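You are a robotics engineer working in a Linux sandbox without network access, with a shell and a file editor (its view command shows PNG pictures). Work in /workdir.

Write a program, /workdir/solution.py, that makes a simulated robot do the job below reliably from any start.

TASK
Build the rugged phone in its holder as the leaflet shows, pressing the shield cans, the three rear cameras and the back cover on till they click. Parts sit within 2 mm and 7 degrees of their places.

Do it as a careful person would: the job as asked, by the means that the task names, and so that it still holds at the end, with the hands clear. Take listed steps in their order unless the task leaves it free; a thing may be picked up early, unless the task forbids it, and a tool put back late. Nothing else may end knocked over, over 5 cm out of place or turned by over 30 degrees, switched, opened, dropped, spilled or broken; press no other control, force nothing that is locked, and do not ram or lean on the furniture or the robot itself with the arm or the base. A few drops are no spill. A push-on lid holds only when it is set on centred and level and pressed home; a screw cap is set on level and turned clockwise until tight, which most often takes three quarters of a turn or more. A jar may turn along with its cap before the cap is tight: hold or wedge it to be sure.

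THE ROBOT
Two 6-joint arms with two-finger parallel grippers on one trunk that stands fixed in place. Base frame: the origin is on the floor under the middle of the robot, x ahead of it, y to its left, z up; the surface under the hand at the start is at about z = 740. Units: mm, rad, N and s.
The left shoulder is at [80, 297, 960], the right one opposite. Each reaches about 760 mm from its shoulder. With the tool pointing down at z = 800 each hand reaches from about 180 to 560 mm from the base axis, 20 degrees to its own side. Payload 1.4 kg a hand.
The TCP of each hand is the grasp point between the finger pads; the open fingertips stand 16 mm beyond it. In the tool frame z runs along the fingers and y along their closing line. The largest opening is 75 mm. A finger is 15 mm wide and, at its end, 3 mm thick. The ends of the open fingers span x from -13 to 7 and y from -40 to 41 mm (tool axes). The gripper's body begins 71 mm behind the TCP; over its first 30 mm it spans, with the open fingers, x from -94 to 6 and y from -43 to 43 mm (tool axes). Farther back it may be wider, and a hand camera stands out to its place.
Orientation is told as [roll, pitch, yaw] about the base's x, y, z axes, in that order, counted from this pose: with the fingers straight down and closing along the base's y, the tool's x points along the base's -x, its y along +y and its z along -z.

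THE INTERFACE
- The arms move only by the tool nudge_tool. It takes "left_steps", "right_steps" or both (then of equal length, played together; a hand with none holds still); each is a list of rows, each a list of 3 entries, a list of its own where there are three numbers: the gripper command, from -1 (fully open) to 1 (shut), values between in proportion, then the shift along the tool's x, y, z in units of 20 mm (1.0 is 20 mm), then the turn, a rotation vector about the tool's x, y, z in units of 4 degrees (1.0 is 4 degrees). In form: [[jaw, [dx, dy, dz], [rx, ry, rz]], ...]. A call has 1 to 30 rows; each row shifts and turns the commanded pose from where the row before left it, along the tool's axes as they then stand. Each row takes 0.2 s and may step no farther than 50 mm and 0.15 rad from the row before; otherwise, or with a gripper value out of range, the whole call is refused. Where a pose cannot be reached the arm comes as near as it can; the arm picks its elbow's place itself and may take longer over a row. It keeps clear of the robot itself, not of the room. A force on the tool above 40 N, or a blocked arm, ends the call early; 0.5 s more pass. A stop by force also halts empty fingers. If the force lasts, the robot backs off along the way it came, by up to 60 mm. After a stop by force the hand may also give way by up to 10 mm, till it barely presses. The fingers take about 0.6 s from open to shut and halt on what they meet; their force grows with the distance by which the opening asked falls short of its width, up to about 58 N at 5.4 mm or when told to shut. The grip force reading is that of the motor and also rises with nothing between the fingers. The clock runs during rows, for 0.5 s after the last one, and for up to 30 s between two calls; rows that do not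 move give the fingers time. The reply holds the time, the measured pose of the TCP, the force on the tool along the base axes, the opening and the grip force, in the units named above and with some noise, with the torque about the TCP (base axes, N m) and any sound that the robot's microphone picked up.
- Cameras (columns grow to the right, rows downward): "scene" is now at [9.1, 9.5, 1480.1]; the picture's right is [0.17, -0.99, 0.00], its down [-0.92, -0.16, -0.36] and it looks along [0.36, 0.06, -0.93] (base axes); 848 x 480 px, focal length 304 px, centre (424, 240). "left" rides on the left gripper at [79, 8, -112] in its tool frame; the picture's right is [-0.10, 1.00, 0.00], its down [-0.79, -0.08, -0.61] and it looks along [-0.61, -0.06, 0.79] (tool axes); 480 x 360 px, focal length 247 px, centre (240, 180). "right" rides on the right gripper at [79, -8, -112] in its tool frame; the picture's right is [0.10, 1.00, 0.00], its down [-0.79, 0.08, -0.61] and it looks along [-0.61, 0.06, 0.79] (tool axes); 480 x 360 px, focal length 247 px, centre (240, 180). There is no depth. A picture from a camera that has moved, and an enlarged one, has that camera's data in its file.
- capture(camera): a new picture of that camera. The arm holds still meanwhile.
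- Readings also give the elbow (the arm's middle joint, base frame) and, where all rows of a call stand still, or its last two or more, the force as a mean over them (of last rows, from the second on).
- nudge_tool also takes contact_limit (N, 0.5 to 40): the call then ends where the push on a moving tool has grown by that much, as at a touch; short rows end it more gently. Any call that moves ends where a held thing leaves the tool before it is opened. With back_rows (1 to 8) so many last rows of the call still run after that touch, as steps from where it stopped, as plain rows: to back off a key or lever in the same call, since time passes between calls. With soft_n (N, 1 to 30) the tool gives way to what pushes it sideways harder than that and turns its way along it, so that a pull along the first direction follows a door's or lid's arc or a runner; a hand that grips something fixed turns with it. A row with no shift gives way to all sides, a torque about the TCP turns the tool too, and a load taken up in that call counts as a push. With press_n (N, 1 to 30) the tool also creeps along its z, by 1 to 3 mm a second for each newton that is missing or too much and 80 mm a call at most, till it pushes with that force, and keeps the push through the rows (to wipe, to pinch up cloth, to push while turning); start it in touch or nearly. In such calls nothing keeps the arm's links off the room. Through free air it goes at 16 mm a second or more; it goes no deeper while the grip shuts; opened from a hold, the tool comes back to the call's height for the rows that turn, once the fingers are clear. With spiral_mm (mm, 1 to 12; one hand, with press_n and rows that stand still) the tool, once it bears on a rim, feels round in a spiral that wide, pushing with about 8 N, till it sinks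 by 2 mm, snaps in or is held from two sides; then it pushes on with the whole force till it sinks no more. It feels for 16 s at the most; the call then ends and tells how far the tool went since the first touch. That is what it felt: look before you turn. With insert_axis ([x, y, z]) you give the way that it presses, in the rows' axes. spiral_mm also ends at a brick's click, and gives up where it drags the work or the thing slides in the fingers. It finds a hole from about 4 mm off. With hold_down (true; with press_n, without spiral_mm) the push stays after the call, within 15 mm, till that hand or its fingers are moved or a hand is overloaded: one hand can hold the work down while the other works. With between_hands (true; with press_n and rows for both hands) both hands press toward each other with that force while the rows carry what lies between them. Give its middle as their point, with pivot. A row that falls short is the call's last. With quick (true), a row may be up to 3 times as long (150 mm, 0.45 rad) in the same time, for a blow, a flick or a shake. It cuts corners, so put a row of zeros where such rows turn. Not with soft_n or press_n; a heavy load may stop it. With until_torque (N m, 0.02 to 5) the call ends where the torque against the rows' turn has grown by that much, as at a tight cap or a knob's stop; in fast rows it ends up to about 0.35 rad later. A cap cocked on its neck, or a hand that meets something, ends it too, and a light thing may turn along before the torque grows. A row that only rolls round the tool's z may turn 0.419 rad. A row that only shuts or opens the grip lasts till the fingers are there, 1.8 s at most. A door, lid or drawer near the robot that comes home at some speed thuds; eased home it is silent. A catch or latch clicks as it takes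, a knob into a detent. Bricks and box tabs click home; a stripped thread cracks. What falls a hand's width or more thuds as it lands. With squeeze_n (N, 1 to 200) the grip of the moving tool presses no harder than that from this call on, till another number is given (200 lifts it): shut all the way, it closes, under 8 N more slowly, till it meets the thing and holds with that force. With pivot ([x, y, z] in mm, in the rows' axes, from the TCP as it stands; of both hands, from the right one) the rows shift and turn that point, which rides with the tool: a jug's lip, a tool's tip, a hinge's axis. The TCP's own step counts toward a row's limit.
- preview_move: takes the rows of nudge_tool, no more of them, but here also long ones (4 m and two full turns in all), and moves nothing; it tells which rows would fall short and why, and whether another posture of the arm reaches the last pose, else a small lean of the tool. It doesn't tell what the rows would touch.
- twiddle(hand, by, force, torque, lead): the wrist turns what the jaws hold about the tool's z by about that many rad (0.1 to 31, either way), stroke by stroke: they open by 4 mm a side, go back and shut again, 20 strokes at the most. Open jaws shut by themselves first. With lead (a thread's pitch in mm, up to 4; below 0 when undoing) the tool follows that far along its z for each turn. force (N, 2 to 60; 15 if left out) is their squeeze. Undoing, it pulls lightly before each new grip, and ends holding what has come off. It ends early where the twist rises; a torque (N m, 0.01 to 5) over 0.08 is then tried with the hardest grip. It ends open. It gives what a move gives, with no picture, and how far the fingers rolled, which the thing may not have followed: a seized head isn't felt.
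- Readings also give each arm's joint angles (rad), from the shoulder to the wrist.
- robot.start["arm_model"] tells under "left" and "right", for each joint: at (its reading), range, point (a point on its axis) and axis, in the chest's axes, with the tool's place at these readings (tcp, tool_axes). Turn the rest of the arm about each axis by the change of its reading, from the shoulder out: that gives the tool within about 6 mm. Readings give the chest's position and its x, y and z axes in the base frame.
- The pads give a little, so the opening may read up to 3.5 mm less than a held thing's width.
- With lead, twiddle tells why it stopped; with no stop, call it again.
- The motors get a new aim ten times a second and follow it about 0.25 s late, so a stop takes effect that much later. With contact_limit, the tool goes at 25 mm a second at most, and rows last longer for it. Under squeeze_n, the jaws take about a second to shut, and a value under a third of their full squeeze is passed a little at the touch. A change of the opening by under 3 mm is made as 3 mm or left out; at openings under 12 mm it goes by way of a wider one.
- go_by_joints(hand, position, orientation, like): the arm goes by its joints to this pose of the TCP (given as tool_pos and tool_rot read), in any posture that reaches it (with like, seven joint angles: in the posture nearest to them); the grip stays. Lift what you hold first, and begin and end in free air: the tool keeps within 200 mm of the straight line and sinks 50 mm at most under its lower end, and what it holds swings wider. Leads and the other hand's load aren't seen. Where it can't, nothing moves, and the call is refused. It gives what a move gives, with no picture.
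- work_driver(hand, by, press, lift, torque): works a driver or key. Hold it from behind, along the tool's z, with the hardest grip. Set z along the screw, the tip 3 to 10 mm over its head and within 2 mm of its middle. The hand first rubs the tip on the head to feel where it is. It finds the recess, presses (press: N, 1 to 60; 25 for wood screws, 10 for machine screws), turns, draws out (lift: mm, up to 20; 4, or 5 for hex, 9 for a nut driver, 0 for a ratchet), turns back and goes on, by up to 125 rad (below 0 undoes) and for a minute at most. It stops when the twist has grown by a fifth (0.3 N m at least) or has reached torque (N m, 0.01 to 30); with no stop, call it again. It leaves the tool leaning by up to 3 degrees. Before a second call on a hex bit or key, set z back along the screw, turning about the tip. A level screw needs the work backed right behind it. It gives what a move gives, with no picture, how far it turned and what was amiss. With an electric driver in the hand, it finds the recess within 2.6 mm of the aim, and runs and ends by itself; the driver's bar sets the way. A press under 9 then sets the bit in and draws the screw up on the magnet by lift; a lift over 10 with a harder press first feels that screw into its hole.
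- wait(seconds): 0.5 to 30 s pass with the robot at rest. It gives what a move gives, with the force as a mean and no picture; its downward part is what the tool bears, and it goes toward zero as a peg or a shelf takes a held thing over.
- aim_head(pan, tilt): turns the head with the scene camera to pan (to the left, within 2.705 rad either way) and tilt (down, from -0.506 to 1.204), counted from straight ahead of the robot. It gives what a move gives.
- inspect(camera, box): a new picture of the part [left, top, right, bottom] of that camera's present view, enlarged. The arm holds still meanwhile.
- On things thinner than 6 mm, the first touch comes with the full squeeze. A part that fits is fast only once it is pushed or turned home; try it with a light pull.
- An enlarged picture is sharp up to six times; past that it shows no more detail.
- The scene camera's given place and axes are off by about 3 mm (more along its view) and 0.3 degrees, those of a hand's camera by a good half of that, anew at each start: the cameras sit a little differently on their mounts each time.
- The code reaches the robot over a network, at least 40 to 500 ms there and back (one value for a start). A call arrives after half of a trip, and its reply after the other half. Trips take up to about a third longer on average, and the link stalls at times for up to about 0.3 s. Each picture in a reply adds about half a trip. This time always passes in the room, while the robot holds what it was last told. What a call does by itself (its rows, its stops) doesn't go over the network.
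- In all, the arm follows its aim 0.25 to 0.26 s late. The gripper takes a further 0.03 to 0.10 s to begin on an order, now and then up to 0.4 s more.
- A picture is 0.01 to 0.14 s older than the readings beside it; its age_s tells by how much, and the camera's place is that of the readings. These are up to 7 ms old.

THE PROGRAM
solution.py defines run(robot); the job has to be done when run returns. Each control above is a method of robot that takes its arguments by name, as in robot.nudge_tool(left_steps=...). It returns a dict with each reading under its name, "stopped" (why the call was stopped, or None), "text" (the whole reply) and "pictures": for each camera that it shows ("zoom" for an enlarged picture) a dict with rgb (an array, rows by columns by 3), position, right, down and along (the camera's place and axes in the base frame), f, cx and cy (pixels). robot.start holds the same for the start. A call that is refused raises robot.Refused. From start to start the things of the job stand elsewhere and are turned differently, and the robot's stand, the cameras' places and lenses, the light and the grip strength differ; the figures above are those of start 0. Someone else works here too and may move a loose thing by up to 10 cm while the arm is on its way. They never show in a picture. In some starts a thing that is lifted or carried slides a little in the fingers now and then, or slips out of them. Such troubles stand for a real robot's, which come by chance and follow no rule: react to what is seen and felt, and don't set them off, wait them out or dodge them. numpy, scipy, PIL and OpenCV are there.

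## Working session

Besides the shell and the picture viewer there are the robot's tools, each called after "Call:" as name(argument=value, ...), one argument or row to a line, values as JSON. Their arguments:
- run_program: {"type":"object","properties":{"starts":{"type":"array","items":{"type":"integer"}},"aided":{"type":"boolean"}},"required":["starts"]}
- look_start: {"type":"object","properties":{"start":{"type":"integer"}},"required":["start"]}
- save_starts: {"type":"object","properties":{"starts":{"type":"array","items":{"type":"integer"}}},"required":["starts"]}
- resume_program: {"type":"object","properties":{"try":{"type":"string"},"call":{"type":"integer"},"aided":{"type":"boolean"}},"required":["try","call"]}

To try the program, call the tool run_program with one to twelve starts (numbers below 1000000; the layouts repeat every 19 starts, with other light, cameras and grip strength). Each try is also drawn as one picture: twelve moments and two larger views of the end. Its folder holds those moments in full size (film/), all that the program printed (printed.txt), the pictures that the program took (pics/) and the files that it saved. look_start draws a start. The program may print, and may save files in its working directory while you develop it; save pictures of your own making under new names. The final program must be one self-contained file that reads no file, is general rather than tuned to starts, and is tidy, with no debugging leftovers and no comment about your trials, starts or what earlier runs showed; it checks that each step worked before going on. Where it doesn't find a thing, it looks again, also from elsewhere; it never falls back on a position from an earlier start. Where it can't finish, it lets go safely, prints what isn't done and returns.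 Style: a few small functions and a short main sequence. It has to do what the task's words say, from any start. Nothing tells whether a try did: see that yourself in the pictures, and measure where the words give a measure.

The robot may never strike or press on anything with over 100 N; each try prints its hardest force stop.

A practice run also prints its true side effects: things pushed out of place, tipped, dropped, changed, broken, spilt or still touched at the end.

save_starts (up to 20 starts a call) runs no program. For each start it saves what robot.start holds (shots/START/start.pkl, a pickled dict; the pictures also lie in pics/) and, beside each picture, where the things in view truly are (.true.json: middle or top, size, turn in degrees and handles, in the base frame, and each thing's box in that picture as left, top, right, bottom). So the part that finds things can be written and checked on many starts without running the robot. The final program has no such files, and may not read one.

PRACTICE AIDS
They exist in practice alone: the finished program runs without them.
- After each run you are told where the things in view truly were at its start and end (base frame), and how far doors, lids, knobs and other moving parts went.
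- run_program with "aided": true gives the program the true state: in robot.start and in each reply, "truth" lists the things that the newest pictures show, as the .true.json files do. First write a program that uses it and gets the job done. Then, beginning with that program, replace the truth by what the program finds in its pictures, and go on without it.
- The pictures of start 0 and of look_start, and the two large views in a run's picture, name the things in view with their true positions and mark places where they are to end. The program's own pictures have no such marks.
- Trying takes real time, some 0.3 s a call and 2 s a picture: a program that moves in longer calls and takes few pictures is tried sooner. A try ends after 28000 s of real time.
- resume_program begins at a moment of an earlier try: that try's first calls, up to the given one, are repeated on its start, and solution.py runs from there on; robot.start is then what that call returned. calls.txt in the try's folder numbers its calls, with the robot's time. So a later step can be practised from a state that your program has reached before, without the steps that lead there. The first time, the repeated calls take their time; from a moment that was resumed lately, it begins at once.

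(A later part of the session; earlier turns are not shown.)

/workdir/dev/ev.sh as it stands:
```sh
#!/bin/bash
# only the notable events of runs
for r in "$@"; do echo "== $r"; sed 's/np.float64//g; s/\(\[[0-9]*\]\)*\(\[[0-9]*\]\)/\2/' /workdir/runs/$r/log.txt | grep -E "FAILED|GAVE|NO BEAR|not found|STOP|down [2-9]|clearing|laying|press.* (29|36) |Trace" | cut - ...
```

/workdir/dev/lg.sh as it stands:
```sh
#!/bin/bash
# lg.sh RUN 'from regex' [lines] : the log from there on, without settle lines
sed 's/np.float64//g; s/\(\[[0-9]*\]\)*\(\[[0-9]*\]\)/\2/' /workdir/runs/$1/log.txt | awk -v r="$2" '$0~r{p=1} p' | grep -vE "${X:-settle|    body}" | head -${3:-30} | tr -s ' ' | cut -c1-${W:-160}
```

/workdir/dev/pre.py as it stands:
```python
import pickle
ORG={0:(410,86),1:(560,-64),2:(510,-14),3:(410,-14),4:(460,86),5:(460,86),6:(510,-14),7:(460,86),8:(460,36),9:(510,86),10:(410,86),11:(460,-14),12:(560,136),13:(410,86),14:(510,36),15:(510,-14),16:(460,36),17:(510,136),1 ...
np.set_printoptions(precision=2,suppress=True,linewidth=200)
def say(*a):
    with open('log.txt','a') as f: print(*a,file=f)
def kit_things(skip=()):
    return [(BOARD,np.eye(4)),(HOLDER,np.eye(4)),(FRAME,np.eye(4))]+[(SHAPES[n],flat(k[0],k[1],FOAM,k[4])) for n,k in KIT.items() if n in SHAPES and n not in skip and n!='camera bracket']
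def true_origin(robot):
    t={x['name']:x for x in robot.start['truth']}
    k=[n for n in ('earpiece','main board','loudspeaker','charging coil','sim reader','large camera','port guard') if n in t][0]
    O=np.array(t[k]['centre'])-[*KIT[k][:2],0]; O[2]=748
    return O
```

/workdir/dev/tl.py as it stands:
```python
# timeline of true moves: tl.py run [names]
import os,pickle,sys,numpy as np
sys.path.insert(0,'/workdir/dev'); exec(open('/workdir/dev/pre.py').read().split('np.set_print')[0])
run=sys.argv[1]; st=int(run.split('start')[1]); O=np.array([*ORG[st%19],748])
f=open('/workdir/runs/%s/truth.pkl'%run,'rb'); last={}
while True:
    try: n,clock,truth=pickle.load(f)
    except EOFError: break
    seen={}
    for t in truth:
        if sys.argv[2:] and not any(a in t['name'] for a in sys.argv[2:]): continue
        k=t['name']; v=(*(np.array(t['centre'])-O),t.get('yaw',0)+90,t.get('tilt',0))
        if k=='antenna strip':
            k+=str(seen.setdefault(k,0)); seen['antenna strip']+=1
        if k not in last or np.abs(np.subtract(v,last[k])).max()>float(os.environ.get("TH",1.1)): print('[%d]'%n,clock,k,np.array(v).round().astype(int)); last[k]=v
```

Call:
run_program(
  starts=[100,101,102,103,104,105,106,107,108,109,110,111],
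  aided=true,
)

```text
start 100: the program ran to its end; ended at 1488 s after 914 calls; force stops 1, the hardest at 40 N; side effects: none; picture: runs/062_start100/film.png
truly, at the start (base frame, mm): earpiece middle [503.0, 311.0, 759.0], turned 0.0 degrees; selfie camera middle [503.0, 361.0, 759.0], turned -90.0 degrees; headphone socket middle [503.0, 408.0, 759.0], turned -90.0 degrees; loudspeaker middle [503.0, -169.0, 759.0], turned -90.0 degrees; vibration motor middle [503.0, -229.0, 759.0], turned -90.0 degrees; sim reader middle [438.0, -169.0, 759.0], turned 0.0 degrees; antenna strip middle [448.0, -229.0, 759.0], turned -90.0 degrees; antenna strip middle [403.0, -229.0, 759.0], turned -90.0 degrees; main board middle [463.0, 246.0, 758.0], turned -90.0 degrees; camera bracket middle [438.0, 424.0, 751.0], turned -64.0 degrees; charge port board middle [333.0, -169.0, 758.0], turned -90.0 degrees; port guard middle [333.0, -229.0, 759.0], turned -90.0 degrees; flat battery middle [473.0, -82.0, 760.0], turned -90.0 degrees; charging coil middle [338.0, -84.0, 758.0], turned -90.0 degrees; long shield can middle [433.0, 311.0, 758.0], turned -90.0 degrees; short shield can middle [433.0, 361.0, 758.0], turned 0.0 degrees
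truly, at the end (base frame, mm): loudspeaker middle [439.0, 30.0, 767.0], turned -90.0 degrees; vibration motor middle [465.0, 30.0, 767.0], turned -90.0 degrees; sim reader middle [486.0, 29.0, 766.0], turned -90.0 degrees; antenna strip middle [411.0, -228.0, 750.0], turned -88.0 degrees; main board middle [461.0, 134.0, 768.0], turned -90.0 degrees; camera bracket middle [461.0, 133.0, 771.0], turned -90.0 degrees; charge port board middle [460.0, 12.0, 768.0], turned -90.0 degrees; port guard middle [460.0, 12.0, 770.0], turned -90.0 degrees; flat battery middle [473.0, -82.0, 760.0], turned -90.0 degrees; charging coil middle [338.0, -84.0, 758.0], turned -90.0 degrees; large camera middle [438.0, 140.0, 772.0], turned -90.0 degrees; medium camera middle [462.0, 140.0, 772.0], turned -91.0 degrees; rugged back cover middle [300.0, 64.0, 760.0], turned -103.0 degrees; phone job board middle [398.0, 86.0, 752.0], turned -90.0 degrees; rugged phone frame middle [460.0, 86.0, 767.0], turned -90.0 degrees
Stopped because the near antenna strip is not to be found. Not fitted: near antenna strip, battery, charging coil, back cover.

start 101: the program ran to its end; ended at 1727 s after 968 calls; force stops 0; side effects: none; picture: runs/062_start101/film.png
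truly, at the start (base frame, mm): earpiece middle [553.0, 211.0, 759.0], turned 0.0 degrees; selfie camera middle [553.0, 261.0, 759.0], turned -90.0 degrees; headphone socket middle [553.0, 308.0, 759.0], turned -90.0 degrees; loudspeaker middle [553.0, -269.0, 759.0], turned -90.0 degrees; vibration motor middle [553.0, -329.0, 759.0], turned -90.0 degrees; sim reader middle [488.0, -269.0, 759.0], turned 0.0 degrees; antenna strip middle [498.0, -329.0, 759.0], turned -90.0 degrees; antenna strip middle [453.0, -329.0, 759.0], turned -90.0 degrees; main board middle [513.0, 146.0, 758.0], turned -90.0 degrees; camera bracket middle [295.0, 186.0, 751.0], turned -35.0 degrees; charge port board middle [383.0, -269.0, 758.0], turned -90.0 degrees; port guard middle [383.0, -329.0, 759.0], turned -90.0 degrees; flat battery middle [523.0, -182.0, 760.0], turned -90.0 degrees; charging coil middle [388.0, -184.0, 758.0], turned -90.0 degrees; long shield can middle [483.0, 211.0, 758.0], turned -90.0 degrees; short shield can middle [483.0, 261.0, 758.0], turned 0.0 degrees
truly, at the end (base frame, mm): earpiece middle [510.0, 59.0, 767.0], turned -90.0 degrees; selfie camera middle [536.0, 59.0, 767.0], turned -90.0 degrees; headphone socket middle [484.0, 59.0, 767.0], turned -89.0 degrees; loudspeaker middle [489.0, -71.0, 767.0], turned -90.0 degrees; vibration motor middle [515.0, -71.0, 767.0], turned -90.0 degrees; sim reader middle [536.0, -71.0, 766.0], turned -90.0 degrees; antenna strip middle [478.0, -49.0, 767.0], turned -90.0 degrees; main board middle [510.0, 33.0, 768.0], turned -91.0 degrees; camera bracket middle [510.0, 33.0, 771.0], turned -90.0 degrees; charge port board middle [510.0, -88.0, 768.0], turned -90.0 degrees; port guard middle [510.0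, -89.0, 770.0], turned -91.0 degrees; flat battery middle [510.0, -23.0, 767.0], turned -90.0 degrees; charging coil middle [510.0, -25.0, 773.0], turned -90.0 degrees; large camera middle [487.0, 40.0, 772.0], turned -90.0 degrees; medium camera middle [511.0, 39.0, 772.0], turned -90.0 degrees; small camera middle [533.0, 39.0, 772.0], turned -89.0 degrees
Stopped because the back cover does not go in. Not fitted: back cover.

start 102: the program ran to its end; ended at 1873 s after 1299 calls; force stops 0; side effects: none; picture: runs/062_start102/film.png
truly, at the start (base frame, mm): earpiece middle [503.0, 311.0, 759.0], turned 0.0 degrees; selfie camera middle [503.0, 361.0, 759.0], turned -90.0 degrees; headphone socket middle [503.0, 408.0, 759.0], turned -90.0 degrees; loudspeaker middle [503.0, -169.0, 759.0], turned -90.0 degrees; vibration motor middle [503.0, -229.0, 759.0], turned -90.0 degrees; sim reader middle [438.0, -169.0, 759.0], turned 0.0 degrees; antenna strip middle [448.0, -229.0, 759.0], turned -90.0 degrees; antenna strip middle [403.0, -229.0, 759.0], turned -90.0 degrees; main board middle [463.0, 246.0, 758.0], turned -90.0 degrees; camera bracket middle [282.0, 428.0, 751.0], turned 118.0 degrees; charge port board middle [333.0, -169.0, 758.0], turned -90.0 degrees; port guard middle [333.0, -229.0, 759.0], turned -90.0 degrees; flat battery middle [473.0, -82.0, 760.0], turned -90.0 degrees; charging coil middle [338.0, -84.0, 758.0], turned -90.0 degrees; long shield can middle [433.0, 311.0, 758.0], turned -90.0 degrees; large camera middle [363.0, 311.0, 760.0], turned -90.0 degrees
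truly, at the end (base frame, mm): headphone socket middle [434.0, 160.0, 767.0], turned -90.0 degrees; loudspeaker middle [440.0, 29.0, 767.0], turned -90.0 degrees; vibration motor middle [465.0, 29.0, 767.0], turned -91.0 degrees; sim reader middle [486.0, 29.0, 766.0], turned -90.0 degrees; antenna strip middle [428.0, 51.0, 767.0], turned -90.0 degrees; main board middle [460.0, 133.0, 768.0], turned -90.0 degrees; camera bracket middle [461.0, 133.0, 771.0], turned -90.0 degrees; charge port board middle [460.0, 12.0, 768.0], turned -90.0 degrees; port guard middle [460.0, 11.0, 770.0], turned -90.0 degrees; flat battery middle [461.0, 77.0, 767.0], turned -90.0 degrees; charging coil middle [460.0, 76.0, 773.0], turned -90.0 degrees; large camera middle [437.0, 139.0, 772.0], turned -89.0 degrees; medium camera middle [461.0, 139.0, 772.0], turned -91.0 degrees; rugged back cover middle [319.0, 110.0, 760.0], turned -90.0 degrees; phone job board middle [398.0, 86.0, 752.0], turned -90.0 degrees; rugged phone frame middle [460.0, 86.0, 767.0], turned -90.0 degrees
Stopped because the back cover does not go in. Not fitted: back cover.

start 103: the program ran to its end; ended at 1946 s after 1081 calls; force stops 0; side effects: none; picture: runs/062_start103/film.png
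truly, at the start (base frame, mm): earpiece middle [503.0, 261.0, 759.0], turned 0.0 degrees; selfie camera middle [503.0, 311.0, 759.0], turned -90.0 degrees; loudspeaker middle [503.0, -219.0, 759.0], turned -90.0 degrees; vibration motor middle [503.0, -279.0, 759.0], turned -90.0 degrees; sim reader middle [438.0, -219.0, 759.0], turned 0.0 degrees; antenna strip middle [448.0, -279.0, 759.0], turned -90.0 degrees; antenna strip middle [403.0, -279.0, 759.0], turned -90.0 degrees; main board middle [463.0, 196.0, 758.0], turned -90.0 degrees; camera bracket middle [299.0, 296.0, 751.0], turned -106.0 degrees; charge port board middle [333.0, -219.0, 758.0], turned -90.0 degrees; port guard middle [333.0, -279.0, 759.0], turned -90.0 degrees; flat battery middle [473.0, -132.0, 760.0], turned -90.0 degrees; charging coil middle [338.0, -134.0, 758.0], turned -90.0 degrees; long shield can middle [433.0, 261.0, 758.0], turned -90.0 degrees; short shield can middle [433.0, 311.0, 758.0], turned 0.0 degrees; large camera middle [363.0, 261.0, 760.0], turned -90.0 degrees
truly, at the end (base frame, mm): loudspeaker middle [439.0, -21.0, 767.0], turned -90.0 degrees; vibration motor middle [465.0, -20.0, 767.0], turned -88.0 degrees; sim reader middle [486.0, -21.0, 766.0], turned -90.0 degrees; antenna strip middle [428.0, 2.0, 767.0], turned -90.0 degrees; main board middle [460.0, 84.0, 768.0], turned -90.0 degrees; camera bracket middle [461.0, 83.0, 771.0], turned -89.0 degrees; charge port board middle [460.0, -39.0, 768.0], turned -90.0 degrees; port guard middle [461.0, -38.0, 770.0], turned -89.0 degrees; flat battery middle [461.0, 28.0, 767.0], turned -90.0 degrees; charging coil middle [460.0, 26.0, 773.0], turned -90.0 degrees; large camera middle [437.0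, 90.0, 772.0], turned -90.0 degrees; rugged back cover middle [321.0, 12.0, 760.0], turned 105.0 degrees; phone job board middle [398.0, 36.0, 752.0], turned -90.0 degrees
Stopped because the back cover does not go in. Not fitted: back cover.

start 104: the program ran to its end; ended at 1835 s after 1022 calls; force stops 0; side effects: none; picture: runs/062_start104/film.png
truly, at the start (base frame, mm): earpiece middle [553.0, 311.0, 759.0], turned 0.0 degrees; selfie camera middle [553.0, 361.0, 759.0], turned -90.0 degrees; headphone socket middle [553.0, 408.0, 759.0], turned -90.0 degrees; loudspeaker middle [553.0, -169.0, 759.0], turned -90.0 degrees; vibration motor middle [553.0, -229.0, 759.0], turned -90.0 degrees; sim reader middle [488.0, -169.0, 759.0], turned 0.0 degrees; antenna strip middle [498.0, -229.0, 759.0], turned -90.0 degrees; antenna strip middle [453.0, -229.0, 759.0], turned -90.0 degrees; main board middle [513.0, 246.0, 758.0], turned -90.0 degrees; camera bracket middle [338.0, 270.0, 753.0], turned 122.0 degrees; charge port board middle [383.0, -169.0, 758.0], turned -90.0 degrees; port guard middle [383.0, -229.0, 759.0], turned -90.0 degrees; flat battery middle [523.0, -82.0, 760.0], turned -90.0 degrees; charging coil middle [388.0, -84.0, 758.0], turned -90.0 degrees; long shield can middle [483.0, 311.0, 758.0], turned -90.0 degrees; short shield can middle [483.0, 361.0, 758.0], turned 0.0 degrees
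truly, at the end (base frame, mm): headphone socket middle [484.0, 160.0, 767.0], turned -90.0 degrees; loudspeaker middle [490.0, 29.0, 767.0], turned -90.0 degrees; vibration motor middle [516.0, 29.0, 767.0], turned -90.0 degrees; sim reader middle [536.0, 29.0, 766.0], turned -90.0 degrees; antenna strip middle [477.0, 51.0, 767.0], turned -90.0 degrees; main board middle [510.0, 133.0, 768.0], turned -90.0 degrees; camera bracket middle [511.0, 133.0, 771.0], turned -90.0 degrees; charge port board middle [510.0, 12.0, 768.0], turned -90.0 degrees; port guard middle [510.0, 12.0, 770.0], turned -90.0 degrees; flat battery middle [510.0, 78.0, 767.0], turned -90.0 degrees; charging coil middle [510.0, 76.0, 773.0], turned -90.0 degrees; large camera middle [487.0, 140.0, 772.0], turned -91.0 degrees; medium camera middle [511.0, 139.0, 772.0], turned -90.0 degrees; rugged back cover middle [390.0, 91.0, 760.0], turned -90.0 degrees; phone job board middle [448.0, 86.0, 752.0], turned -90.0 degrees; rugged phone frame middle [510.0, 86.0, 767.0], turned -90.0 degrees
Stopped because the back cover does not go in. Not fitted: back cover.

start 105: the program ran to its end; ended at 1451 s after 907 calls; force stops 0; side effects: none; picture: runs/062_start105/film.png
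truly, at the start (base frame, mm): earpiece middle [453.0, 311.0, 759.0], turned 0.0 degrees; selfie camera middle [453.0, 361.0, 759.0], turned -90.0 degrees; headphone socket middle [453.0, 408.0, 759.0], turned -90.0 degrees; loudspeaker middle [453.0, -169.0, 759.0], turned -90.0 degrees; vibration motor middle [453.0, -229.0, 759.0], turned -90.0 degrees; sim reader middle [388.0, -169.0, 759.0], turned 0.0 degrees; antenna strip middle [398.0, -229.0, 759.0], turned -90.0 degrees; antenna strip middle [353.0, -229.0, 759.0], turned -90.0 degrees; main board middle [413.0, 246.0, 758.0], turned -90.0 degrees; camera bracket middle [209.0, 226.0, 751.0], turned -126.0 degrees; charge port board middle [283.0, -169.0, 758.0], turned -90.0 degrees; port guard middle [283.0, -229.0, 759.0], turned -90.0 degrees; flat battery middle [423.0, -82.0, 760.0], turned -90.0 degrees; charging coil middle [288.0, -84.0, 758.0], turned -90.0 degrees; long shield can middle [383.0, 311.0, 758.0], turned -90.0 degrees; short shield can middle [383.0, 361.0, 758.0], turned 0.0 degrees
truly, at the end (base frame, mm): rugged back cover middle [410.0, 86.0, 775.0], turned -90.0 degrees; phone job board middle [348.0, 86.0, 752.0], turned -90.0 degrees; rugged phone frame middle [410.0, 86.0, 767.0], turned -90.0 degrees

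start 106: the program ran to its end; ended at 1558 s after 986 calls; force stops 0; side effects: none; picture: runs/062_start106/film.png
truly, at the start (base frame, mm): earpiece middle [503.0, 211.0, 759.0], turned 0.0 degrees; selfie camera middle [503.0, 261.0, 759.0], turned -90.0 degrees; headphone socket middle [503.0, 308.0, 759.0], turned -90.0 degrees; loudspeaker middle [503.0, -269.0, 759.0], turned -90.0 degrees; vibration motor middle [503.0, -329.0, 759.0], turned -90.0 degrees; sim reader middle [438.0, -269.0, 759.0], turned 0.0 degrees; antenna strip middle [448.0, -329.0, 759.0], turned -90.0 degrees; antenna strip middle [403.0, -329.0, 759.0], turned -90.0 degrees; main board middle [463.0, 146.0, 758.0], turned -90.0 degrees; camera bracket middle [290.0, 271.0, 751.0], turned -139.0 degrees; charge port board middle [333.0, -269.0, 758.0], turned -90.0 degrees; port guard middle [333.0, -329.0, 759.0], turned -90.0 degrees; flat battery middle [473.0, -182.0, 760.0], turned -90.0 degrees; charging coil middle [338.0, -184.0, 758.0], turned -90.0 degrees; long shield can middle [433.0, 211.0, 758.0], turned -90.0 degrees; short shield can middle [433.0, 261.0, 758.0], turned 0.0 degrees
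truly, at the end (base frame, mm): earpiece middle [460.0, 60.0, 767.0], turned -90.0 degrees; headphone socket middle [434.0, 59.0, 767.0], turned -90.0 degrees; loudspeaker middle [439.0, -71.0, 767.0], turned -90.0 degrees; vibration motor middle [465.0, -71.0, 767.0], turned -90.0 degrees; sim reader middle [486.0, -71.0, 766.0], turned -90.0 degrees; antenna strip middle [428.0, -49.0, 767.0], turned -89.0 degrees; main board middle [460.0, 33.0, 768.0], turned -90.0 degrees; camera bracket middle [461.0, 32.0, 771.0], turned -90.0 degrees; charge port board middle [460.0, -88.0, 768.0], turned -90.0 degrees; port guard middle [460.0, -89.0, 770.0], turned -90.0 degrees; flat battery middle [460.0, -23.0, 767.0], turned -90.0 degrees; charging coil middle [460.0, -25.0, 773.0], turned -90.0 degrees; large camera middle [437.0, 39.0, 772.0], turned -91.0 degrees; medium camera middle [461.0, 39.0, 772.0], turned -90.0 degrees; small camera middle [483.0, 39.0, 772.0], turned -90.0 degrees; rugged back cover middle [299.0, -19.0, 760.0], turned 75.0 degrees
Stopped because the back cover does not go in. Not fitted: back cover.

start 107: the program ran to its end; ended at 2156 s after 1211 calls; force stops 0; side effects: none; picture: runs/062_start107/film.png
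truly, at the start (base frame, mm): earpiece middle [603.0, 361.0, 759.0], turned 0.0 degrees; selfie camera middle [603.0, 411.0, 759.0], turned -90.0 degrees; headphone socket middle [603.0, 458.0, 759.0], turned -90.0 degrees; loudspeaker middle [603.0, -119.0, 759.0], turned -90.0 degrees; vibration motor middle [603.0, -179.0, 759.0], turned -90.0 degrees; sim reader middle [538.0, -119.0, 759.0], turned 0.0 degrees; antenna strip middle [548.0, -179.0, 759.0], turned -90.0 degrees; antenna strip middle [503.0, -179.0, 759.0], turned -90.0 degrees; main board middle [563.0, 296.0, 758.0], turned -90.0 degrees; camera bracket middle [541.0, 451.0, 751.0], turned 120.0 degrees; charge port board middle [433.0, -119.0, 758.0], turned -90.0 degrees; port guard middle [433.0, -179.0, 759.0], turned -90.0 degrees; flat battery middle [573.0, -32.0, 760.0], turned -90.0 degrees; charging coil middle [438.0, -34.0, 758.0], turned -90.0 degrees; long shield can middle [533.0, 361.0, 758.0], turned -90.0 degrees; short shield can middle [533.0, 411.0, 758.0], turned 0.0 degrees
truly, at the end (base frame, mm): earpiece middle [560.0, 210.0, 767.0], turned -90.0 degrees; selfie camera middle [586.0, 210.0, 767.0], turned -90.0 degrees; headphone socket middle [534.0, 210.0, 767.0], turned -90.0 degrees; loudspeaker middle [539.0, 80.0, 767.0], turned -90.0 degrees; sim reader middle [586.0, 80.0, 766.0], turned -90.0 degrees; antenna strip middle [528.0, 102.0, 767.0], turned -90.0 degrees; main board middle [560.0, 184.0, 768.0], turned -90.0 degrees; camera bracket middle [561.0, 184.0, 771.0], turned -90.0 degrees; charge port board middle [560.0, 62.0, 768.0], turned -89.0 degrees; port guard middle [560.0, 62.0, 770.0], turned -90.0 degrees; flat battery middle [560.0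, 128.0, 767.0], turned -90.0 degrees; charging coil middle [561.0, 126.0, 773.0], turned -90.0 degrees; long shield can middle [544.0, 173.0, 770.0], turned -90.0 degrees; large camera middle [537.0, 190.0, 772.0], turned -89.0 degrees; medium camera middle [561.0, 190.0, 772.0], turned -91.0 degrees; small camera middle [583.0, 190.0, 772.0], turned -94.0 degrees
Stopped because the back cover does not go in. Not fitted: back cover.

start 108: the program ran to its end; ended at 1628 s after 1165 calls; force stops 0; side effects: none; picture: runs/062_start108/film.png
truly, at the start (base frame, mm): earpiece middle [453.0, 311.0, 759.0], turned 0.0 degrees; selfie camera middle [453.0, 361.0, 759.0], turned -90.0 degrees; headphone socket middle [453.0, 408.0, 759.0], turned -90.0 degrees; loudspeaker middle [453.0, -169.0, 759.0], turned -90.0 degrees; vibration motor middle [453.0, -229.0, 759.0], turned -90.0 degrees; sim reader middle [388.0, -169.0, 759.0], turned 0.0 degrees; antenna strip middle [398.0, -229.0, 759.0], turned -90.0 degrees; antenna strip middle [353.0, -229.0, 759.0], turned -90.0 degrees; main board middle [413.0, 246.0, 758.0], turned -90.0 degrees; charge port board middle [283.0, -169.0, 758.0], turned -90.0 degrees; port guard middle [283.0, -229.0, 759.0], turned -90.0 degrees; flat battery middle [423.0, -82.0, 760.0], turned -90.0 degrees; charging coil middle [288.0, -84.0, 758.0], turned -90.0 degrees; long shield can middle [383.0, 311.0, 758.0], turned -90.0 degrees; short shield can middle [383.0, 361.0, 758.0], turned 0.0 degrees; large camera middle [313.0, 311.0, 760.0], turned -90.0 degrees
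truly, at the end (base frame, mm): rugged back cover middle [410.0, 86.0, 775.0], turned -90.0 degrees; phone job board middle [348.0, 86.0, 752.0], turned -90.0 degrees; rugged phone frame middle [410.0, 86.0, 767.0], turned -90.0 degrees

start 109: the program ran to its end; ended at 1968 s after 1029 calls; force stops 0; side effects: none; picture: runs/062_start109/film.png
truly, at the start (base frame, mm): earpiece middle [553.0, 261.0, 759.0], turned 0.0 degrees; headphone socket middle [553.0, 358.0, 759.0], turned -90.0 degrees; loudspeaker middle [553.0, -219.0, 759.0], turned -90.0 degrees; vibration motor middle [553.0, -279.0, 759.0], turned -90.0 degrees; sim reader middle [488.0, -219.0, 759.0], turned 0.0 degrees; antenna strip middle [498.0, -279.0, 759.0], turned -90.0 degrees; antenna strip middle [453.0, -279.0, 759.0], turned -90.0 degrees; main board middle [513.0, 196.0, 758.0], turned -90.0 degrees; camera bracket middle [464.0, 213.0, 756.0], turned 73.0 degrees; charge port board middle [383.0, -219.0, 758.0], turned -90.0 degrees; port guard middle [383.0, -279.0, 759.0], turned -90.0 degrees; flat battery middle [523.0, -132.0, 760.0], turned -90.0 degrees; charging coil middle [388.0, -134.0, 758.0], turned -90.0 degrees; long shield can middle [483.0, 261.0, 758.0], turned -90.0 degrees; large camera middle [413.0, 261.0, 760.0], turned -90.0 degrees; medium camera middle [413.0, 311.0, 760.0], turned -90.0 degrees
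truly, at the end (base frame, mm): headphone socket middle [484.0, 110.0, 767.0], turned -89.0 degrees; loudspeaker middle [490.0, -21.0, 767.0], turned -90.0 degrees; vibration motor middle [516.0, -21.0, 767.0], turned -90.0 degrees; sim reader middle [536.0, -21.0, 766.0], turned -90.0 degrees; antenna strip middle [478.0, 1.0, 767.0], turned -90.0 degrees; main board middle [510.0, 83.0, 768.0], turned -89.0 degrees; camera bracket middle [511.0, 83.0, 771.0], turned -90.0 degrees; charge port board middle [510.0, -39.0, 768.0], turned -90.0 degrees; port guard middle [510.0, -39.0, 770.0], turned -90.0 degrees; flat battery middle [511.0, 27.0, 767.0], turned -90.0 degrees; charging coil middle [510.0, 25.0, 773.0], turned -90.0 degrees; large camera middle [487.0, 89.0, 772.0], turned -89.0 degrees; rugged back cover middle [369.0, 60.0, 760.0], turned -90.0 degrees
Stopped because the back cover does not go in. Not fitted: back cover.

start 110: the program ran to its end; ended at 1697 s after 960 calls; force stops 0; side effects: none; picture: runs/062_start110/film.png
truly, at the start (base frame, mm): earpiece middle [553.0, 211.0, 759.0], turned 0.0 degrees; selfie camera middle [553.0, 261.0, 759.0], turned -90.0 degrees; headphone socket middle [553.0, 308.0, 759.0], turned -90.0 degrees; loudspeaker middle [553.0, -269.0, 759.0], turned -90.0 degrees; vibration motor middle [553.0, -329.0, 759.0], turned -90.0 degrees; sim reader middle [488.0, -269.0, 759.0], turned 0.0 degrees; antenna strip middle [498.0, -329.0, 759.0], turned -90.0 degrees; antenna strip middle [453.0, -329.0, 759.0], turned -90.0 degrees; main board middle [513.0, 146.0, 758.0], turned -90.0 degrees; camera bracket middle [349.0, 281.0, 751.0], turned 136.0 degrees; charge port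 board middle [383.0, -269.0, 758.0], turned -90.0 degrees; port guard middle [383.0, -329.0, 759.0], turned -90.0 degrees; flat battery middle [523.0, -182.0, 760.0], turned -90.0 degrees; charging coil middle [388.0, -184.0, 758.0], turned -90.0 degrees; long shield can middle [483.0, 211.0, 758.0], turned -90.0 degrees; short shield can middle [483.0, 261.0, 758.0], turned 0.0 degrees
truly, at the end (base frame, mm): earpiece middle [511.0, 60.0, 767.0], turned -90.0 degrees; selfie camera middle [537.0, 60.0, 767.0], turned -90.0 degrees; headphone socket middle [484.0, 60.0, 767.0], turned -90.0 degrees; loudspeaker middle [489.0, -71.0, 767.0], turned -90.0 degrees; vibration motor middle [515.0, -70.0, 767.0], turned -89.0 degrees; sim reader middle [536.0, -71.0, 766.0], turned -90.0 degrees; antenna strip middle [478.0, -49.0, 767.0], turned -90.0 degrees; main board middle [510.0, 33.0, 768.0], turned -90.0 degrees; camera bracket middle [511.0, 34.0, 771.0], turned -90.0 degrees; charge port board middle [510.0, -88.0, 768.0], turned -90.0 degrees; port guard middle [510.0, -88.0, 770.0], turned -90.0 degrees; flat battery middle [510.0, -23.0, 767.0], turned -90.0 degrees; charging coil middle [510.0, -24.0, 773.0], turned -90.0 degrees; large camera middle [487.0, 40.0, 772.0], turned -90.0 degrees; medium camera middle [511.0, 40.0, 772.0], turned -90.0 degrees; small camera middle [533.0, 40.0, 772.0], turned -90.0 degrees
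Stopped because the back cover does not go in. Not fitted: back cover.

start 111: the program ran to its end; ended at 1549 s after 975 calls; force stops 0; side effects: none; picture: runs/062_start111/film.png
truly, at the start (base frame, mm): earpiece middle [503.0, 261.0, 759.0], turned 0.0 degrees; selfie camera middle [503.0, 311.0, 759.0], turned -90.0 degrees; headphone socket middle [503.0, 358.0, 759.0], turned -90.0 degrees; loudspeaker middle [503.0, -219.0, 759.0], turned -90.0 degrees; vibration motor middle [503.0, -279.0, 759.0], turned -90.0 degrees; sim reader middle [438.0, -219.0, 759.0], turned 0.0 degrees; antenna strip middle [448.0, -279.0, 759.0], turned -90.0 degrees; antenna strip middle [403.0, -279.0, 759.0], turned -90.0 degrees; main board middle [463.0, 196.0, 758.0], turned -90.0 degrees; camera bracket middle [284.0, 375.0, 751.0], turned 47.0 degrees; charge port board middle [333.0, -219.0, 758.0], turned -90.0 degrees; port guard middle [333.0, -279.0, 759.0], turned -90.0 degrees; flat battery middle [473.0, -132.0, 760.0], turned -90.0 degrees; charging coil middle [338.0, -134.0, 758.0], turned -90.0 degrees; long shield can middle [433.0, 261.0, 758.0], turned -90.0 degrees; short shield can middle [433.0, 311.0, 758.0], turned 0.0 degrees
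truly, at the end (base frame, mm): loudspeaker middle [440.0, -20.0, 767.0], turned -90.0 degrees; vibration motor middle [465.0, -20.0, 767.0], turned -90.0 degrees; sim reader middle [486.0, -20.0, 766.0], turned -90.0 degrees; antenna strip middle [428.0, 2.0, 767.0], turned -90.0 degrees; main board middle [461.0, 84.0, 768.0], turned -90.0 degrees; camera bracket middle [461.0, 84.0, 771.0], turned -90.0 degrees; charge port board middle [461.0, -38.0, 768.0], turned -90.0 degrees; port guard middle [460.0, -37.0, 770.0], turned -90.0 degrees; flat battery middle [461.0, 27.0, 767.0], turned -90.0 degrees; charging coil middle [460.0, 26.0, 773.0], turned -90.0 degrees; large camera middle [438.0, 90.0, 772.0], turned -90.0 degrees; medium camera middle [462.0, 90.0, 772.0], turned -90.0 degrees; rugged back cover middle [340.0, 40.0, 760.0], turned -90.0 degrees
Stopped because the back cover does not go in. Not fitted: back cover.
```

```bash
cd /workdir; N=8 dev/ev.sh 062_start10{1,2,3,4,5,8} ; dev/lg.sh 062_start101 '^back cover' 24
```

```text
== 062_start101
  down 2 rim 1.5 1.7 [0.84 0.74] [ 0.04  0.25 -0.24] [-0.3  0.1 -0. ] F [-3.3  1.2  1.6]  width 11.1
  down 2 rim 2.6 2.3 [0.74 0.62] [ 0.98 -1.31 -0.67] [-0.5 -0.1 -0. ] F [ 4.1 -3.9  2.7]  width 16.0
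  down 3 rim 2.6 2.3 [0.75 0.6 ] [ 0.56 -0.95 -0.88] [-0.4 -0.1 -0.1] F [-0.5  0.3  1.6]  width 16.0
  down 2 rim 1.4 2.3 [0.7  0.61] [-1.17 -0.81  0.81] [-0.4  0.2 -0.1] F [-1.9  0.7  1.7]  width 10.9
GAVE UP the back cover does not go in
== 062_start102
  not found: this is not the camera bracket
  not found: nothing here looks like the camera bracket
FAILED port guard the fingers missed the port guard [('left', 47.0), ('right', 0.0)] True
GAVE UP the back cover does not go in
== 062_start103
  down 2 rim 8.0 1.7 [0.8 0.7] [ 0.64 -0.41  1.93] [-0.1 -0.  -0.1] F [-1.1  0.8  1.9]  width 45.3
  down 3 rim 8.0 1.7 [0.83 0.71] [-0.24 -0.17  1.88] [-0.3  0.2 -0.1] F [-1.8 -1.5  1.5]  width 45.3
FAILED charge port board the charge port board does not seat [('left', 46.8), ('right', 45.3)] True
  laying aside charge port board 4.2226345083487935 [-127.   -255.      7.85]
GAVE UP the back cover does not go in
== 062_start104
FAILED charge port board the charge port board lies amiss [('left', 46.9), ('right', 58.1)] False
GAVE UP the back cover does not go in
== 062_start105
FAILED charging coil the fingers do not get round the charging coil [('left', 50.2), ('right', 66.1)] False
== 062_start108
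FAILED camera bracket the robot's body is in the way [('left', 57.5), ('right', 75.1)] False
FAILED port guard the port guard lies amiss [('left', 58.5), ('right', 62.6)] False
FAILED battery the fingers do not get round the battery [('left', 74.8), ('right', 17.0)] False
  press left 29 False [-0.9  0.6  1.5]
  press left 36 False [-1.9  1.4  0. ]
STOP stopped in row 11 (left hand): the arm was blocked (hand on something outside); the commanded pose is now the measured one [0
  press left 29 False [-1.8  0.3  0.7]
  press left 36 False [ 1.3 -1.2  1.7]
back cover left 270 5 cost 0.2 [(22.0), 12] ('via', array([-140., -20., 0.]), (0.0)) clock 819.7
[80] see [0.84 0.87] 0.99 [ 0.33 0.5 -0.02] [ 0.2 -0.1 0.1]
[81] see [0.82 0.84] 0.98 [-0.05 0.29 -0.02] [ 0.1 -0. -0. ]
 gripped 24.2 of 25.5 in hand [-0.1 -0.48 -0.38] [-0.06 0.23 -0.05]
 down 0 rim 0.0 2.3 [0.85 0.86] [ 0.18 -0.92 -0.07] [-0.4 0. -0.1] F [0.1 0.1 1. ] width 24.2
 released [0. 0. 0.] [ 0.1 0.2 -0.1] -0.3
[82] see [0.84 0.86] 1.0 [-0.13 0.28 -0.21] [ 0. -0. -0.1]
 left [ 0.05 -0.63 -0.21] [ 0. -0. -0.2]
AGAIN back cover [-139.95 -16.73 -15.61] [ 0. -0. -0.2]
back cover left 270 5 cost 0.2 [(22.0), 12] ('via', array([-140., -20., 0.]), (0.0)) clock 1335.8
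[83] see [0.84 0.86] 0.98 [-0.03 -0.22 -0.02] [ 0. -0. -0.]
[84] see [0.84 0.84] 0.98 [-0.05 -0.03 -0.02] [-0. -0. 0.]
 gripped 24.2 of 25.5 in hand [-0.15 -0.32 0.5 ] [-0.02 -0.15 -0.07]
 down 0 rim 0.0 2.3 [0.85 0.85] [ 0.87 0.18 -0.48] [-0.1 0. 0.1] F [-1.6 0.3 0.7] width 24.2
 released [0. 0. 0.] [ 0.52 -0.45 -0.25] -0.3
[85] see [0.83 0.86] 0.99 [-0.1 0.38 -0.26] [-0. -0.2 -0.1]
 left [ 0.77 0.56 -0.26] [-0. -0.2 -0. ]
AGAIN back cover [-139.23 -15.54 -15.66] [-0. -0.2 -0. ]
back cover left 270 5 cost 0.2 [(22.0), 12] ('via', array([-140., -20., 0.]), (0.0)) clock 1380.0
[86] see [0.83 0.86] 0.98 [ 0.06 -0.32 -0.02] [ 0. -0. 0.]
[87] see [0.83 0.84] 0.98 [-0.03 0.13 -0.02] [-0. 0. 0.]
 gripped 24.2 of 25.5 in hand [-0.12 -0.76 0.12] [-0.26 0.1 0.1 ]
 down 0 rim 0.0 2.3 [0.84 0.85] [ 0.21 -0.03 -0.15] [ 0. 0. -0.1] F [ 3. -3.4 1.9] width 24.2
 released [0. 0. 0.] [-0.25 0.07 -0.4 ] -0.3
```

```bash
cd /workdir; grep -A8 '^back cover' runs/059_start*/log.txt runs/062_start*/log.txt | grep gripped | cut -c1-120 | sed 's/np.float64//g' | awk -F- '!s[$1 $2]++' | head -50; diff <(cat src_059/b_model.py) src/b_model.py
```

```text
runs/059_start76/log.txt-  gripped 68.2 of 70.0 in hand [-0.27  0.13  0.07] [ 0.51  0.24 -0.22]
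runs/059_start76/log.txt-  gripped 71.2 of 70.0 in hand [0.81 0.15 0.13] [-0.13 -0.15  0.07]
runs/059_start76/log.txt-  gripped 71.2 of 70.0 in hand [0.09 0.33 0.19] [ 0.21 -0.1   0.1 ]
runs/059_start76/log.txt-  gripped 71.2 of 70.0 in hand [0.07 0.77 0.39] [ 0.08 -0.07  0.07]
runs/059_start76/log.txt-  gripped 71.2 of 70.0 in hand [0.05 0.63 0.25] [ 0.22  0.05 -0.21]
runs/059_start76/log.txt-  gripped 71.2 of 70.0 in hand [ 0.05  0.69 -0.48] [0.15 0.   0.06]
runs/059_start76/log.txt-  gripped 71.2 of 70.0 in hand [0.43 0.51 0.16] [ 0.25 -0.17 -0.16]
runs/059_start76/log.txt-  gripped 71.2 of 70.0 in hand [0.14 0.43 0.15] [ 0.28 -0.11 -0.07]
runs/059_start76/log.txt-  gripped 71.2 of 70.0 in hand [ 1.07  0.64 -0.03] [ 0.46 -0.27 -0.09]
runs/059_start79/log.txt-  gripped 67.8 of 70.0 in hand [ 0.2   1.16 -0.08] [-0.02 -0.01 -0.32]
runs/059_start81/log.txt-  gripped 68.2 of 70.0 in hand [0.5  0.56 0.05] [-0.09 -0.15 -0.03]
runs/059_start83/log.txt-  gripped 24.1 of 25.5 in hand [-0.08  0.74  0.55] [ 0.24 -0.31  0.08]
runs/059_start83/log.txt-  gripped 68.0 of 70.0 in hand [ 0.91 -1.    0.14] [-0.13  0.12 -0.17]
runs/059_start84/log.txt-  gripped 67.6 of 70.0 in hand [ 0.78  0.06 -0.57] [-0.48  0.04 -0.15]
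runs/059_start86/log.txt-  gripped 68.5 of 70.0 in hand [-1.1   0.57  0.02] [0.06 0.26 0.02]
runs/059_start86/log.txt-  gripped 71.3 of 70.0 in hand [-0.17  0.2  -0.64] [ 0.05 -0.13 -0.07]
runs/059_start88/log.txt-  gripped 24.2 of 25.5 in hand [ 0.87 -0.1  -0.12] [ 0.2  -0.23 -0.2 ]
runs/059_start88/log.txt-  gripped 67.5 of 70.0 in hand [ 0.04 -0.15  0.33] [-0.04 -0.1  -0.09]
runs/062_start101/log.txt-  gripped 24.2 of 25.5 in hand [-0.1  -0.48 -0.38] [-0.06  0.23 -0.05]
runs/062_start101/log.txt-  gripped 24.2 of 25.5 in hand [ 0.37 -0.97  0.29] [ 0.21  0.03 -0.01]
runs/062_start102/log.txt-  gripped 24.1 of 25.5 in hand [ 0.49 -0.28 -0.3 ] [ 0.24 -0.16 -0.17]
runs/062_start102/log.txt-  gripped 24.1 of 25.5 in hand [0.78 0.13 0.41] [ 0.05 -0.05 -0.02]
runs/062_start102/log.txt-  gripped 24.1 of 25.5 in hand [ 0.26 -0.38  0.45] [-0.13  0.03 -0.1 ]
runs/062_start102/log.txt-  gripped 24.1 of 25.5 in hand [-1.05 -0.61  0.31] [-0.03  0.2   0.13]
runs/062_start102/log.txt-  gripped 24.1 of 25.5 in hand [ 0.27 -0.57  0.15] [-0.04  0.08 -0.03]
runs/062_start103/log.txt-  gripped 24.3 of 25.5 in hand [-0.57 -0.12  0.48] [ 0.13 -0.06  0.34]
runs/062_start103/log.txt-  gripped 24.3 of 25.5 in hand [ 0.54 -0.8  -0.46] [ 0.21  0.23 -0.08]
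runs/062_start103/log.txt-  gripped 24.3 of 25.5 in hand [ 0.55  0.95 -0.12] [-0.09  0.2   0.11]
runs/062_start103/log.txt-  gripped 24.3 of 25.5 in hand [ 0.31 -0.15 -0.06] [0.09 0.09 0.07]
runs/062_start103/log.txt-  gripped 24.3 of 25.5 in hand [ 0.34  0.62 -0.32] [ 0.1  -0.06  0.06]
runs/062_start104/log.txt-  gripped 24.1 of 25.5 in hand [-0.03 -0.42 -0.2 ] [-0.   -0.04  0.07]
runs/062_start104/log.txt-  gripped 24.1 of 25.5 in hand [ 0.23  0.16 -0.22] [-0.2  -0.03 -0.12]
runs/062_start104/log.txt-  gripped 24.1 of 25.5 in hand [0.78 0.28 0.41] [-0.04  0.03  0.17]
runs/062_start104/log.txt-  gripped 24.1 of 25.5 in hand [ 0.84 -0.53 -0.43] [-0.05  0.05 -0.09]
runs/062_start104/log.txt-  gripped 24.1 of 25.5 in hand [ 0.83 -1.09 -0.57] [-0.13 -0.11 -0.21]
runs/062_start106/log.txt-  gripped 24.1 of 25.5 in hand [-0.   -0.6  -0.51] [-0.07  0.03  0.14]
runs/062_start106/log.txt-  gripped 24.1 of 25.5 in hand [ 0.38 -0.3  -0.44] [-0.05 -0.06 -0.03]
runs/062_start107/log.txt-  gripped 24.1 of 25.5 in hand [ 0.11 -0.2  -0.15] [ 0.14 -0.11 -0.08]
runs/062_start107/log.txt-  gripped 24.1 of 25.5 in hand [ 0.22 -0.19 -0.22] [0.28 0.08 0.04]
runs/062_start107/log.txt-  gripped 24.1 of 25.5 in hand [ 0.48  0.36 -0.02] [ 0.08  0.06 -0.04]
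runs/062_start107/log.txt-  gripped 24.1 of 25.5 in hand [ 0.36  0.52 -0.34] [ 0.1  -0.07 -0.09]
runs/062_start107/log.txt-  gripped 24.1 of 25.5 in hand [ 0.54 -0.95 -0.28] [-0.03 -0.12  0.03]
runs/062_start108/log.txt-  gripped 68.3 of 71.0 in hand [0.26 0.5  0.04] [-0.26  0.08 -0.09]
runs/062_start108/log.txt-  gripped 71.1 of 71.0 in hand [0.36 0.36 0.42] [-0.14  0.15  0.13]
runs/062_start109/log.txt-  gripped 24.3 of 25.5 in hand [-0.95 -0.87 -0.59] [0.08 0.19 0.29]
runs/062_start109/log.txt-  gripped 24.3 of 25.5 in hand [ 0.68 -1.28 -0.32] [ 0.07  0.14 -0.12]
runs/062_start109/log.txt-  gripped 24.3 of 25.5 in hand [ 0.33 -1.6   0.  ] [ 0.02  0.21 -0.13]
runs/062_start109/log.txt-  gripped 24.3 of 25.5 in hand [ 0.86 -1.06  0.32] [ 0.01 -0.07  0.04]
runs/062_start109/log.txt-  gripped 24.3 of 25.5 in hand [ 0.47 -0.27 -0.27] [ 0.04  0.23 -0.27]
runs/062_start109/log.txt-  gripped 24.3 of 25.5 in hand [ 0.05 -0.94  0.71] [-0.23 -0.06  0.01]
93c93,95
<     'charge port board': box(0, 0, 46, 14, 0, PCB_TOP, PCB, corner=1) + box(0.1, -3.3, 8.6, 7.6, PCB_TOP, 4.35, (185, 180, 172), GREY, 1),
---
>     'charge port board': box(0, 0, 46, 14, 0, PCB_TOP, PCB, corner=1) + box(0.1, -3.3, 8.6, 7.6, PCB_TOP, 4.35, (155, 150, 142), GREY, 1)
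>     + join(label(*mark, PCB_TOP, GREY) for mark in ((15.1, -1, 3.4, 3.4), (-18.2, -4.95, 1.6, 3.7), (-16.75, -1.95, 1.7, 1.9), (-12.8, 4.8, 1.6, 2)))
>     + label(15.1, -1, 2.6, 2.6, PCB_TOP + 0.05, BLACK),
101,102c103,104
<     'back cover': box(0, 3, 82, 172, 0, 14.5, (225, 115, 60), (160, 70, 30), 9) + box(0, 57.2, 68.4, 24, 14.5, 15.6, BLACK, corner=4)
<     + box(0, 0, 25.5, 70, 14.5, 23.5, BLACK, corner=4),
---
>     'back cover': box(0, 3.9, 81.7, 171.3, 0, 14.85, (225, 115, 60), (160, 70, 30), 9) + box(0, 58.15, 67.8, 24, 14.85, 15.45, BLACK, corner=4)
>     + box(0, 0, 25.2, 71.5, 14.85, 23.4, BLACK, corner=4),
137c139
<     'back cover': ((0, -3, FLOOR), None, (25.5, 70), 16),
---
>     'back cover': ((0, -3.9, FLOOR), None, (25.5, 71), 16.3),
143a146,147
> # How far from its place a part may seem to lie, where that is less than usual: farther off, the battery rides on its pocket's wall.
> PLAY = {'battery': 1.1}
```

```bash
cd /workdir; N=12 dev/ev.sh 062_start1{00,06,07,09,10,11} ; dev/lg.sh 062_start100 '^near antenna' 40; python3 dev/tl.py 062_start100 'antenna strip' | tail -12
```

```text
== 062_start100
  not found: this is not the camera bracket
  not found: the robot's body is in the way
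FAILED small camera the small camera lies amiss [('left', 16.9), ('right', 75.1)] False
STOP stopped in row 1 (right hand): the force on the tool passed its limit at 40 N (the readings are from after the stop); the com
FAILED near antenna strip stopped in row 1 (right hand): the force on the tool passed its limit at 40 N (the readings are from aft
      4   not found: this is not the near antenna strip
      2   not found: nothing here looks like the near antenna strip
  not found: this is not the near antenna strip
      2   not found: nothing here looks like the near antenna strip
  not found: this is not the near antenna strip
GAVE UP the near antenna strip is not to be found
== 062_start106
GAVE UP the back cover does not go in
== 062_start107
FAILED near antenna strip the fingers do not get round the near antenna strip [('left', 27.0), ('right', 31.9)] False
GAVE UP the back cover does not go in
== 062_start109
clearing camera bracket
GAVE UP the back cover does not go in
== 062_start110
FAILED selfie camera the selfie camera is not where it was [('left', 34.0), ('right', 75.0)] False
  down 2 rim 1.5 2.8 [0.66 0.59] [ 0.49 -1.17  1.1 ] [-0.6 -0.1 -0.2] F [-3.4  2.5  2. ]  width 10.8
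  down 2 rim 9.6 1.7 [0.69 0.6 ] [0.12 0.07 2.66] [ 0.3 -0.1 -0.1] F [-1.2  0.1  0.8]  width 53.0
FAILED battery the battery does not seat [('left', 46.8), ('right', 53.0)] True
  laying aside battery inf [-180.  220.    0.]
GAVE UP the back cover does not go in
== 062_start111
      2   not found: the robot's body is in the way
  down 2 rim 7.9 1.9 [0.88 0.78] [0.2  0.07 0.83] [ 0.1 -0.  -0.2] F [-5.5  2.2  1.4]  width 34.0
GAVE UP the back cover does not go in
near antenna strip right 90 10 cost 0.23 [(22.0), (12.0)] clock 1212.0
[90] see [0.96 0.92] 0.93 [ 0.24 0.5 -0. ] [-0. 0.1 0.1]
[91] see [0.95 0.93] 0.88 [-0.19 -0.05 0. ] [ 0. 0. -0.]
STOP stopped in row 1 (right hand): the force on the tool passed its limit at 40 N (the readings are from after the stop); the commanded pose is now the measure
FAILED near antenna strip stopped in row 1 (right hand): the force on the tool passed its limit at 40 N (the readings are from after the stop); the commanded po
[96] examined near antenna strip [0.31 0.05 0.31 0.05] [ -46.15 -313.4 -0.77] 3.6 lean 33.3 evidence -0.05 
 not found: this is not the near antenna strip
[97] search near antenna strip [ -56.96 -314.55 0. ] 0.309 [ -50.03 -314.55 0. ] 6
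[102] examined near antenna strip [0.24 0.01 0.24 0.01] [ -48.34 -314.53 -2.52] 0.3 lean 4.4 evidence -0.01 
 not found: this is not the near antenna strip
[103] search near antenna strip [ 0 -260 0] 0.451 [ -50. -313.85 0. ] 6
[108] examined near antenna strip [0.24 0.02 0.24 0.02] [ -48.29 -314.47 -2.55] 0.6 lean 4.1 evidence -0.01 
 not found: this is not the near antenna strip
[109] search near antenna strip [-150 -260 0] 0.317 [ -50. -314.62 0. ] -180
[114] examined near antenna strip [0.37 0.03 0.37 0.03] [ -46.34 -315.05 -0.13] 1.6 lean 31.3 evidence -0.04 
 not found: this is not the near antenna strip
[115] search near antenna strip [ 0 -90 0] 0.132 [ -87.69 -182.31 0. ] -162
 not found: nothing here looks like the near antenna strip
[116] search near antenna strip [-150 -90 0] 0.146 [-25.38 -37.69 0. ] -180
 not found: nothing here looks like the near antenna strip
[117] search near antenna strip [ 0 90 0] 0.218 [43.08 10. 0. ] -180
[122] examined near antenna strip [0.8 0.11 0.8 0.11] [26.86 11.28 24.7 ] -5.2 lean 8.9 evidence -0.44 
 not found: this is not the near antenna strip
[123] search near antenna strip [-150 90 0] 0.142 [-28.46 53.85 0. ] -150
 not found: nothing here looks like the near antenna strip
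[124] search near antenna strip [ 0 260 0] 0.143 [-106.15 272.31 0. ] 174
 not found: nothing here looks like the near antenna strip
[125] search near antenna strip [-150 260 0] 0.192 [-265.38 352.31 0. ] -180
[130] examined near antenna strip [0.02 0.02 0.02 0.02] [-268.67 352.45 3.98] 16.9 lean 2.8 evidence 0.12 
 not found: this is not the near antenna strip
GAVE UP the near antenna strip is not to be found
[0] None antenna strip0 [ -12 -315   11    0    0]
[0] None antenna strip1 [ -57 -315   11    0    0]
[85] None antenna strip0 [ -60 -141    9    0    0]
[85] None antenna strip0 [ -60 -140    3    0    0]
[88] None antenna strip0 [34 13 31  0  1]
[88] None antenna strip0 [33 14 19  0  1]
[91] None antenna strip1 [ -49 -314    2    2   90]
```

```bash
cd /workdir; dev/lg.sh 062_start108 '^back cover' 60; python3 dev/fin.py 062
```

```text
back cover left 0 -5 cost 5.96 [(4.0), (4.0)] clock 1373.8
[111] see [0.82 0.72] 0.8 [-0.75 -0.15 -0.01] [-0.1 0.3 0.3]
[112] see [0.84 0.87] 0.92 [ 0.08 -0.52 -0.02] [-0.1 0.3 -0.1]
 gripped 68.3 of 71.0 in hand [0.26 0.5 0.04] [-0.26 0.08 -0.09]
 down 0 rim 12.2 2.3 [0.88 0.91] [-0.77 0.39 1.84] [-0.1 0.2 0.3] F [0. 0.6 0.7] width 71.1
 released [0. 0. 0.] [ 0.05 0.03 -0.1 ] 0.1
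[113] see [0.93 0.9 ] 0.88 [ 0.38 0.26 -0.29] [0.4 0.7 0. ]
 left [-0.4 0.65 0.91] [0.4 0.7 0.3]
 on [-1.04 -0.26 1.91] 
 press left 15 False [0.5 0.1 1.4]
 on [-0.82 -0.57 0.99] 
 press left 22 False [-0.8 0.2 1.2]
 on [-0.52 0.37 1.13] 
 press left 29 False [-0.9 0.6 1.5]
 on [ 0.63 -0.8 1.09] 
 press left 36 False [-1.9 1.4 0. ]
 on [-0.48 -0. 0.87] 
STOP stopped in row 11 (left hand): the arm was blocked (hand on something outside); the commanded pose is now the measured one [0. 0. 8.9] 0.0 stopped in row 1
 press left 46 False [-2.1 2.2 1.6]
AGAIN back cover [-0.4 0.65 0.91] [0.4 0.7 0.3]
back cover left 0 5 cost 4.27 [(4.0), (4.0)] clock 1501.7
[114] see [0.99 0.96] 0.97 [-0.36 -0.17 -0.02] [-0.2 -0.1 -0.3]
[115] see [1. 1.] 1.0 [ 0.24 0.12 -0.01] [-0.1 -0. 0.2]
 gripped 71.1 of 71.0 in hand [0.36 0.36 0.42] [-0.14 0.15 0.13]
 down 0 rim 12.2 2.3 [1. 1.] [-0.4 -0.05 1.23] [-0.3 0.2 0.1] F [-1.2 0.7 0.2] width 71.1
 released [0. 0. 0.] [-0. 0. 0.] 0.1
[116] see [0.96 0.97] 1.0 [ 0.06 0.09 -0.25] [0.2 0.4 0.2]
 left [-0.34 0.04 0.95] [0.2 0.4 0.2]
 on [0.12 0.08 1.51] 
 press left 15 False [-0.1 -0.5 0.7]
 on [ 0.12 -0.22 1.23] 
 press left 22 False [0.5 0.3 2. ]
 on [-0.95 0.32 0.87] 
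 press left 29 False [-1.8 0.3 0.7]
 on [-0.35 0.8 0.77] 
 press left 36 False [ 1.3 -1.2 1.7]
 on [-0.42 0.03 0.73] 
STOP stopped in row 11 (left hand): the arm was blocked (hand on something outside); the commanded pose is now the measured one [0.4 0.4 9.5] 0.0 stopped in row
 press left 46 True [-2. 0.6 0.7]
DONE back cover 1730
062_start100 ['antenna strip- unseen', 'flat battery@125/125 [  13. -160.   -7.] yaw 0 tilt 0', 'charging coil@125/125 [-122. -160.  -15.] yaw 0 tilt 0', 'medium camera unseen', 'small camera unseen', 'rugged back cover unseen']
062_start101 ['small camera unseen', 'rugged back cover unseen']
062_start102 ['medium camera unseen', 'small camera unseen', 'rugged back cover unseen']
062_start103 ['small camera unseen', 'rugged back cover unseen']
062_start104 ['small camera unseen', 'rugged back cover unseen']
062_start105 ['earpiece@102/102 [2. 0. 1.] yaw 0 tilt 8', 'rugged back cover@68/102 [-142.    0.  -15.] yaw 0 tilt 0']
062_start106 ['medium camera unseen', 'small camera unseen', 'rugged back cover unseen']
062_start107 ['medium camera unseen', 'small camera unseen', 'rugged back cover unseen']
062_start108 ['small camera@47/116 [-119.5  268.   -12. ] yaw 0 tilt 0', 'rugged back cover@97/116 [-159.   31.  -15.] yaw 45 tilt 0']
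062_start109 ['small camera unseen', 'rugged back cover unseen']
062_start110 ['selfie camera@130/130 [1. 0. 0.] yaw 0 tilt 180', 'large camera unseen', 'medium camera unseen', 'small camera unseen', 'rugged back cover unseen']
062_start111 ['medium camera unseen', 'small camera unseen', 'rugged back cover unseen']
```

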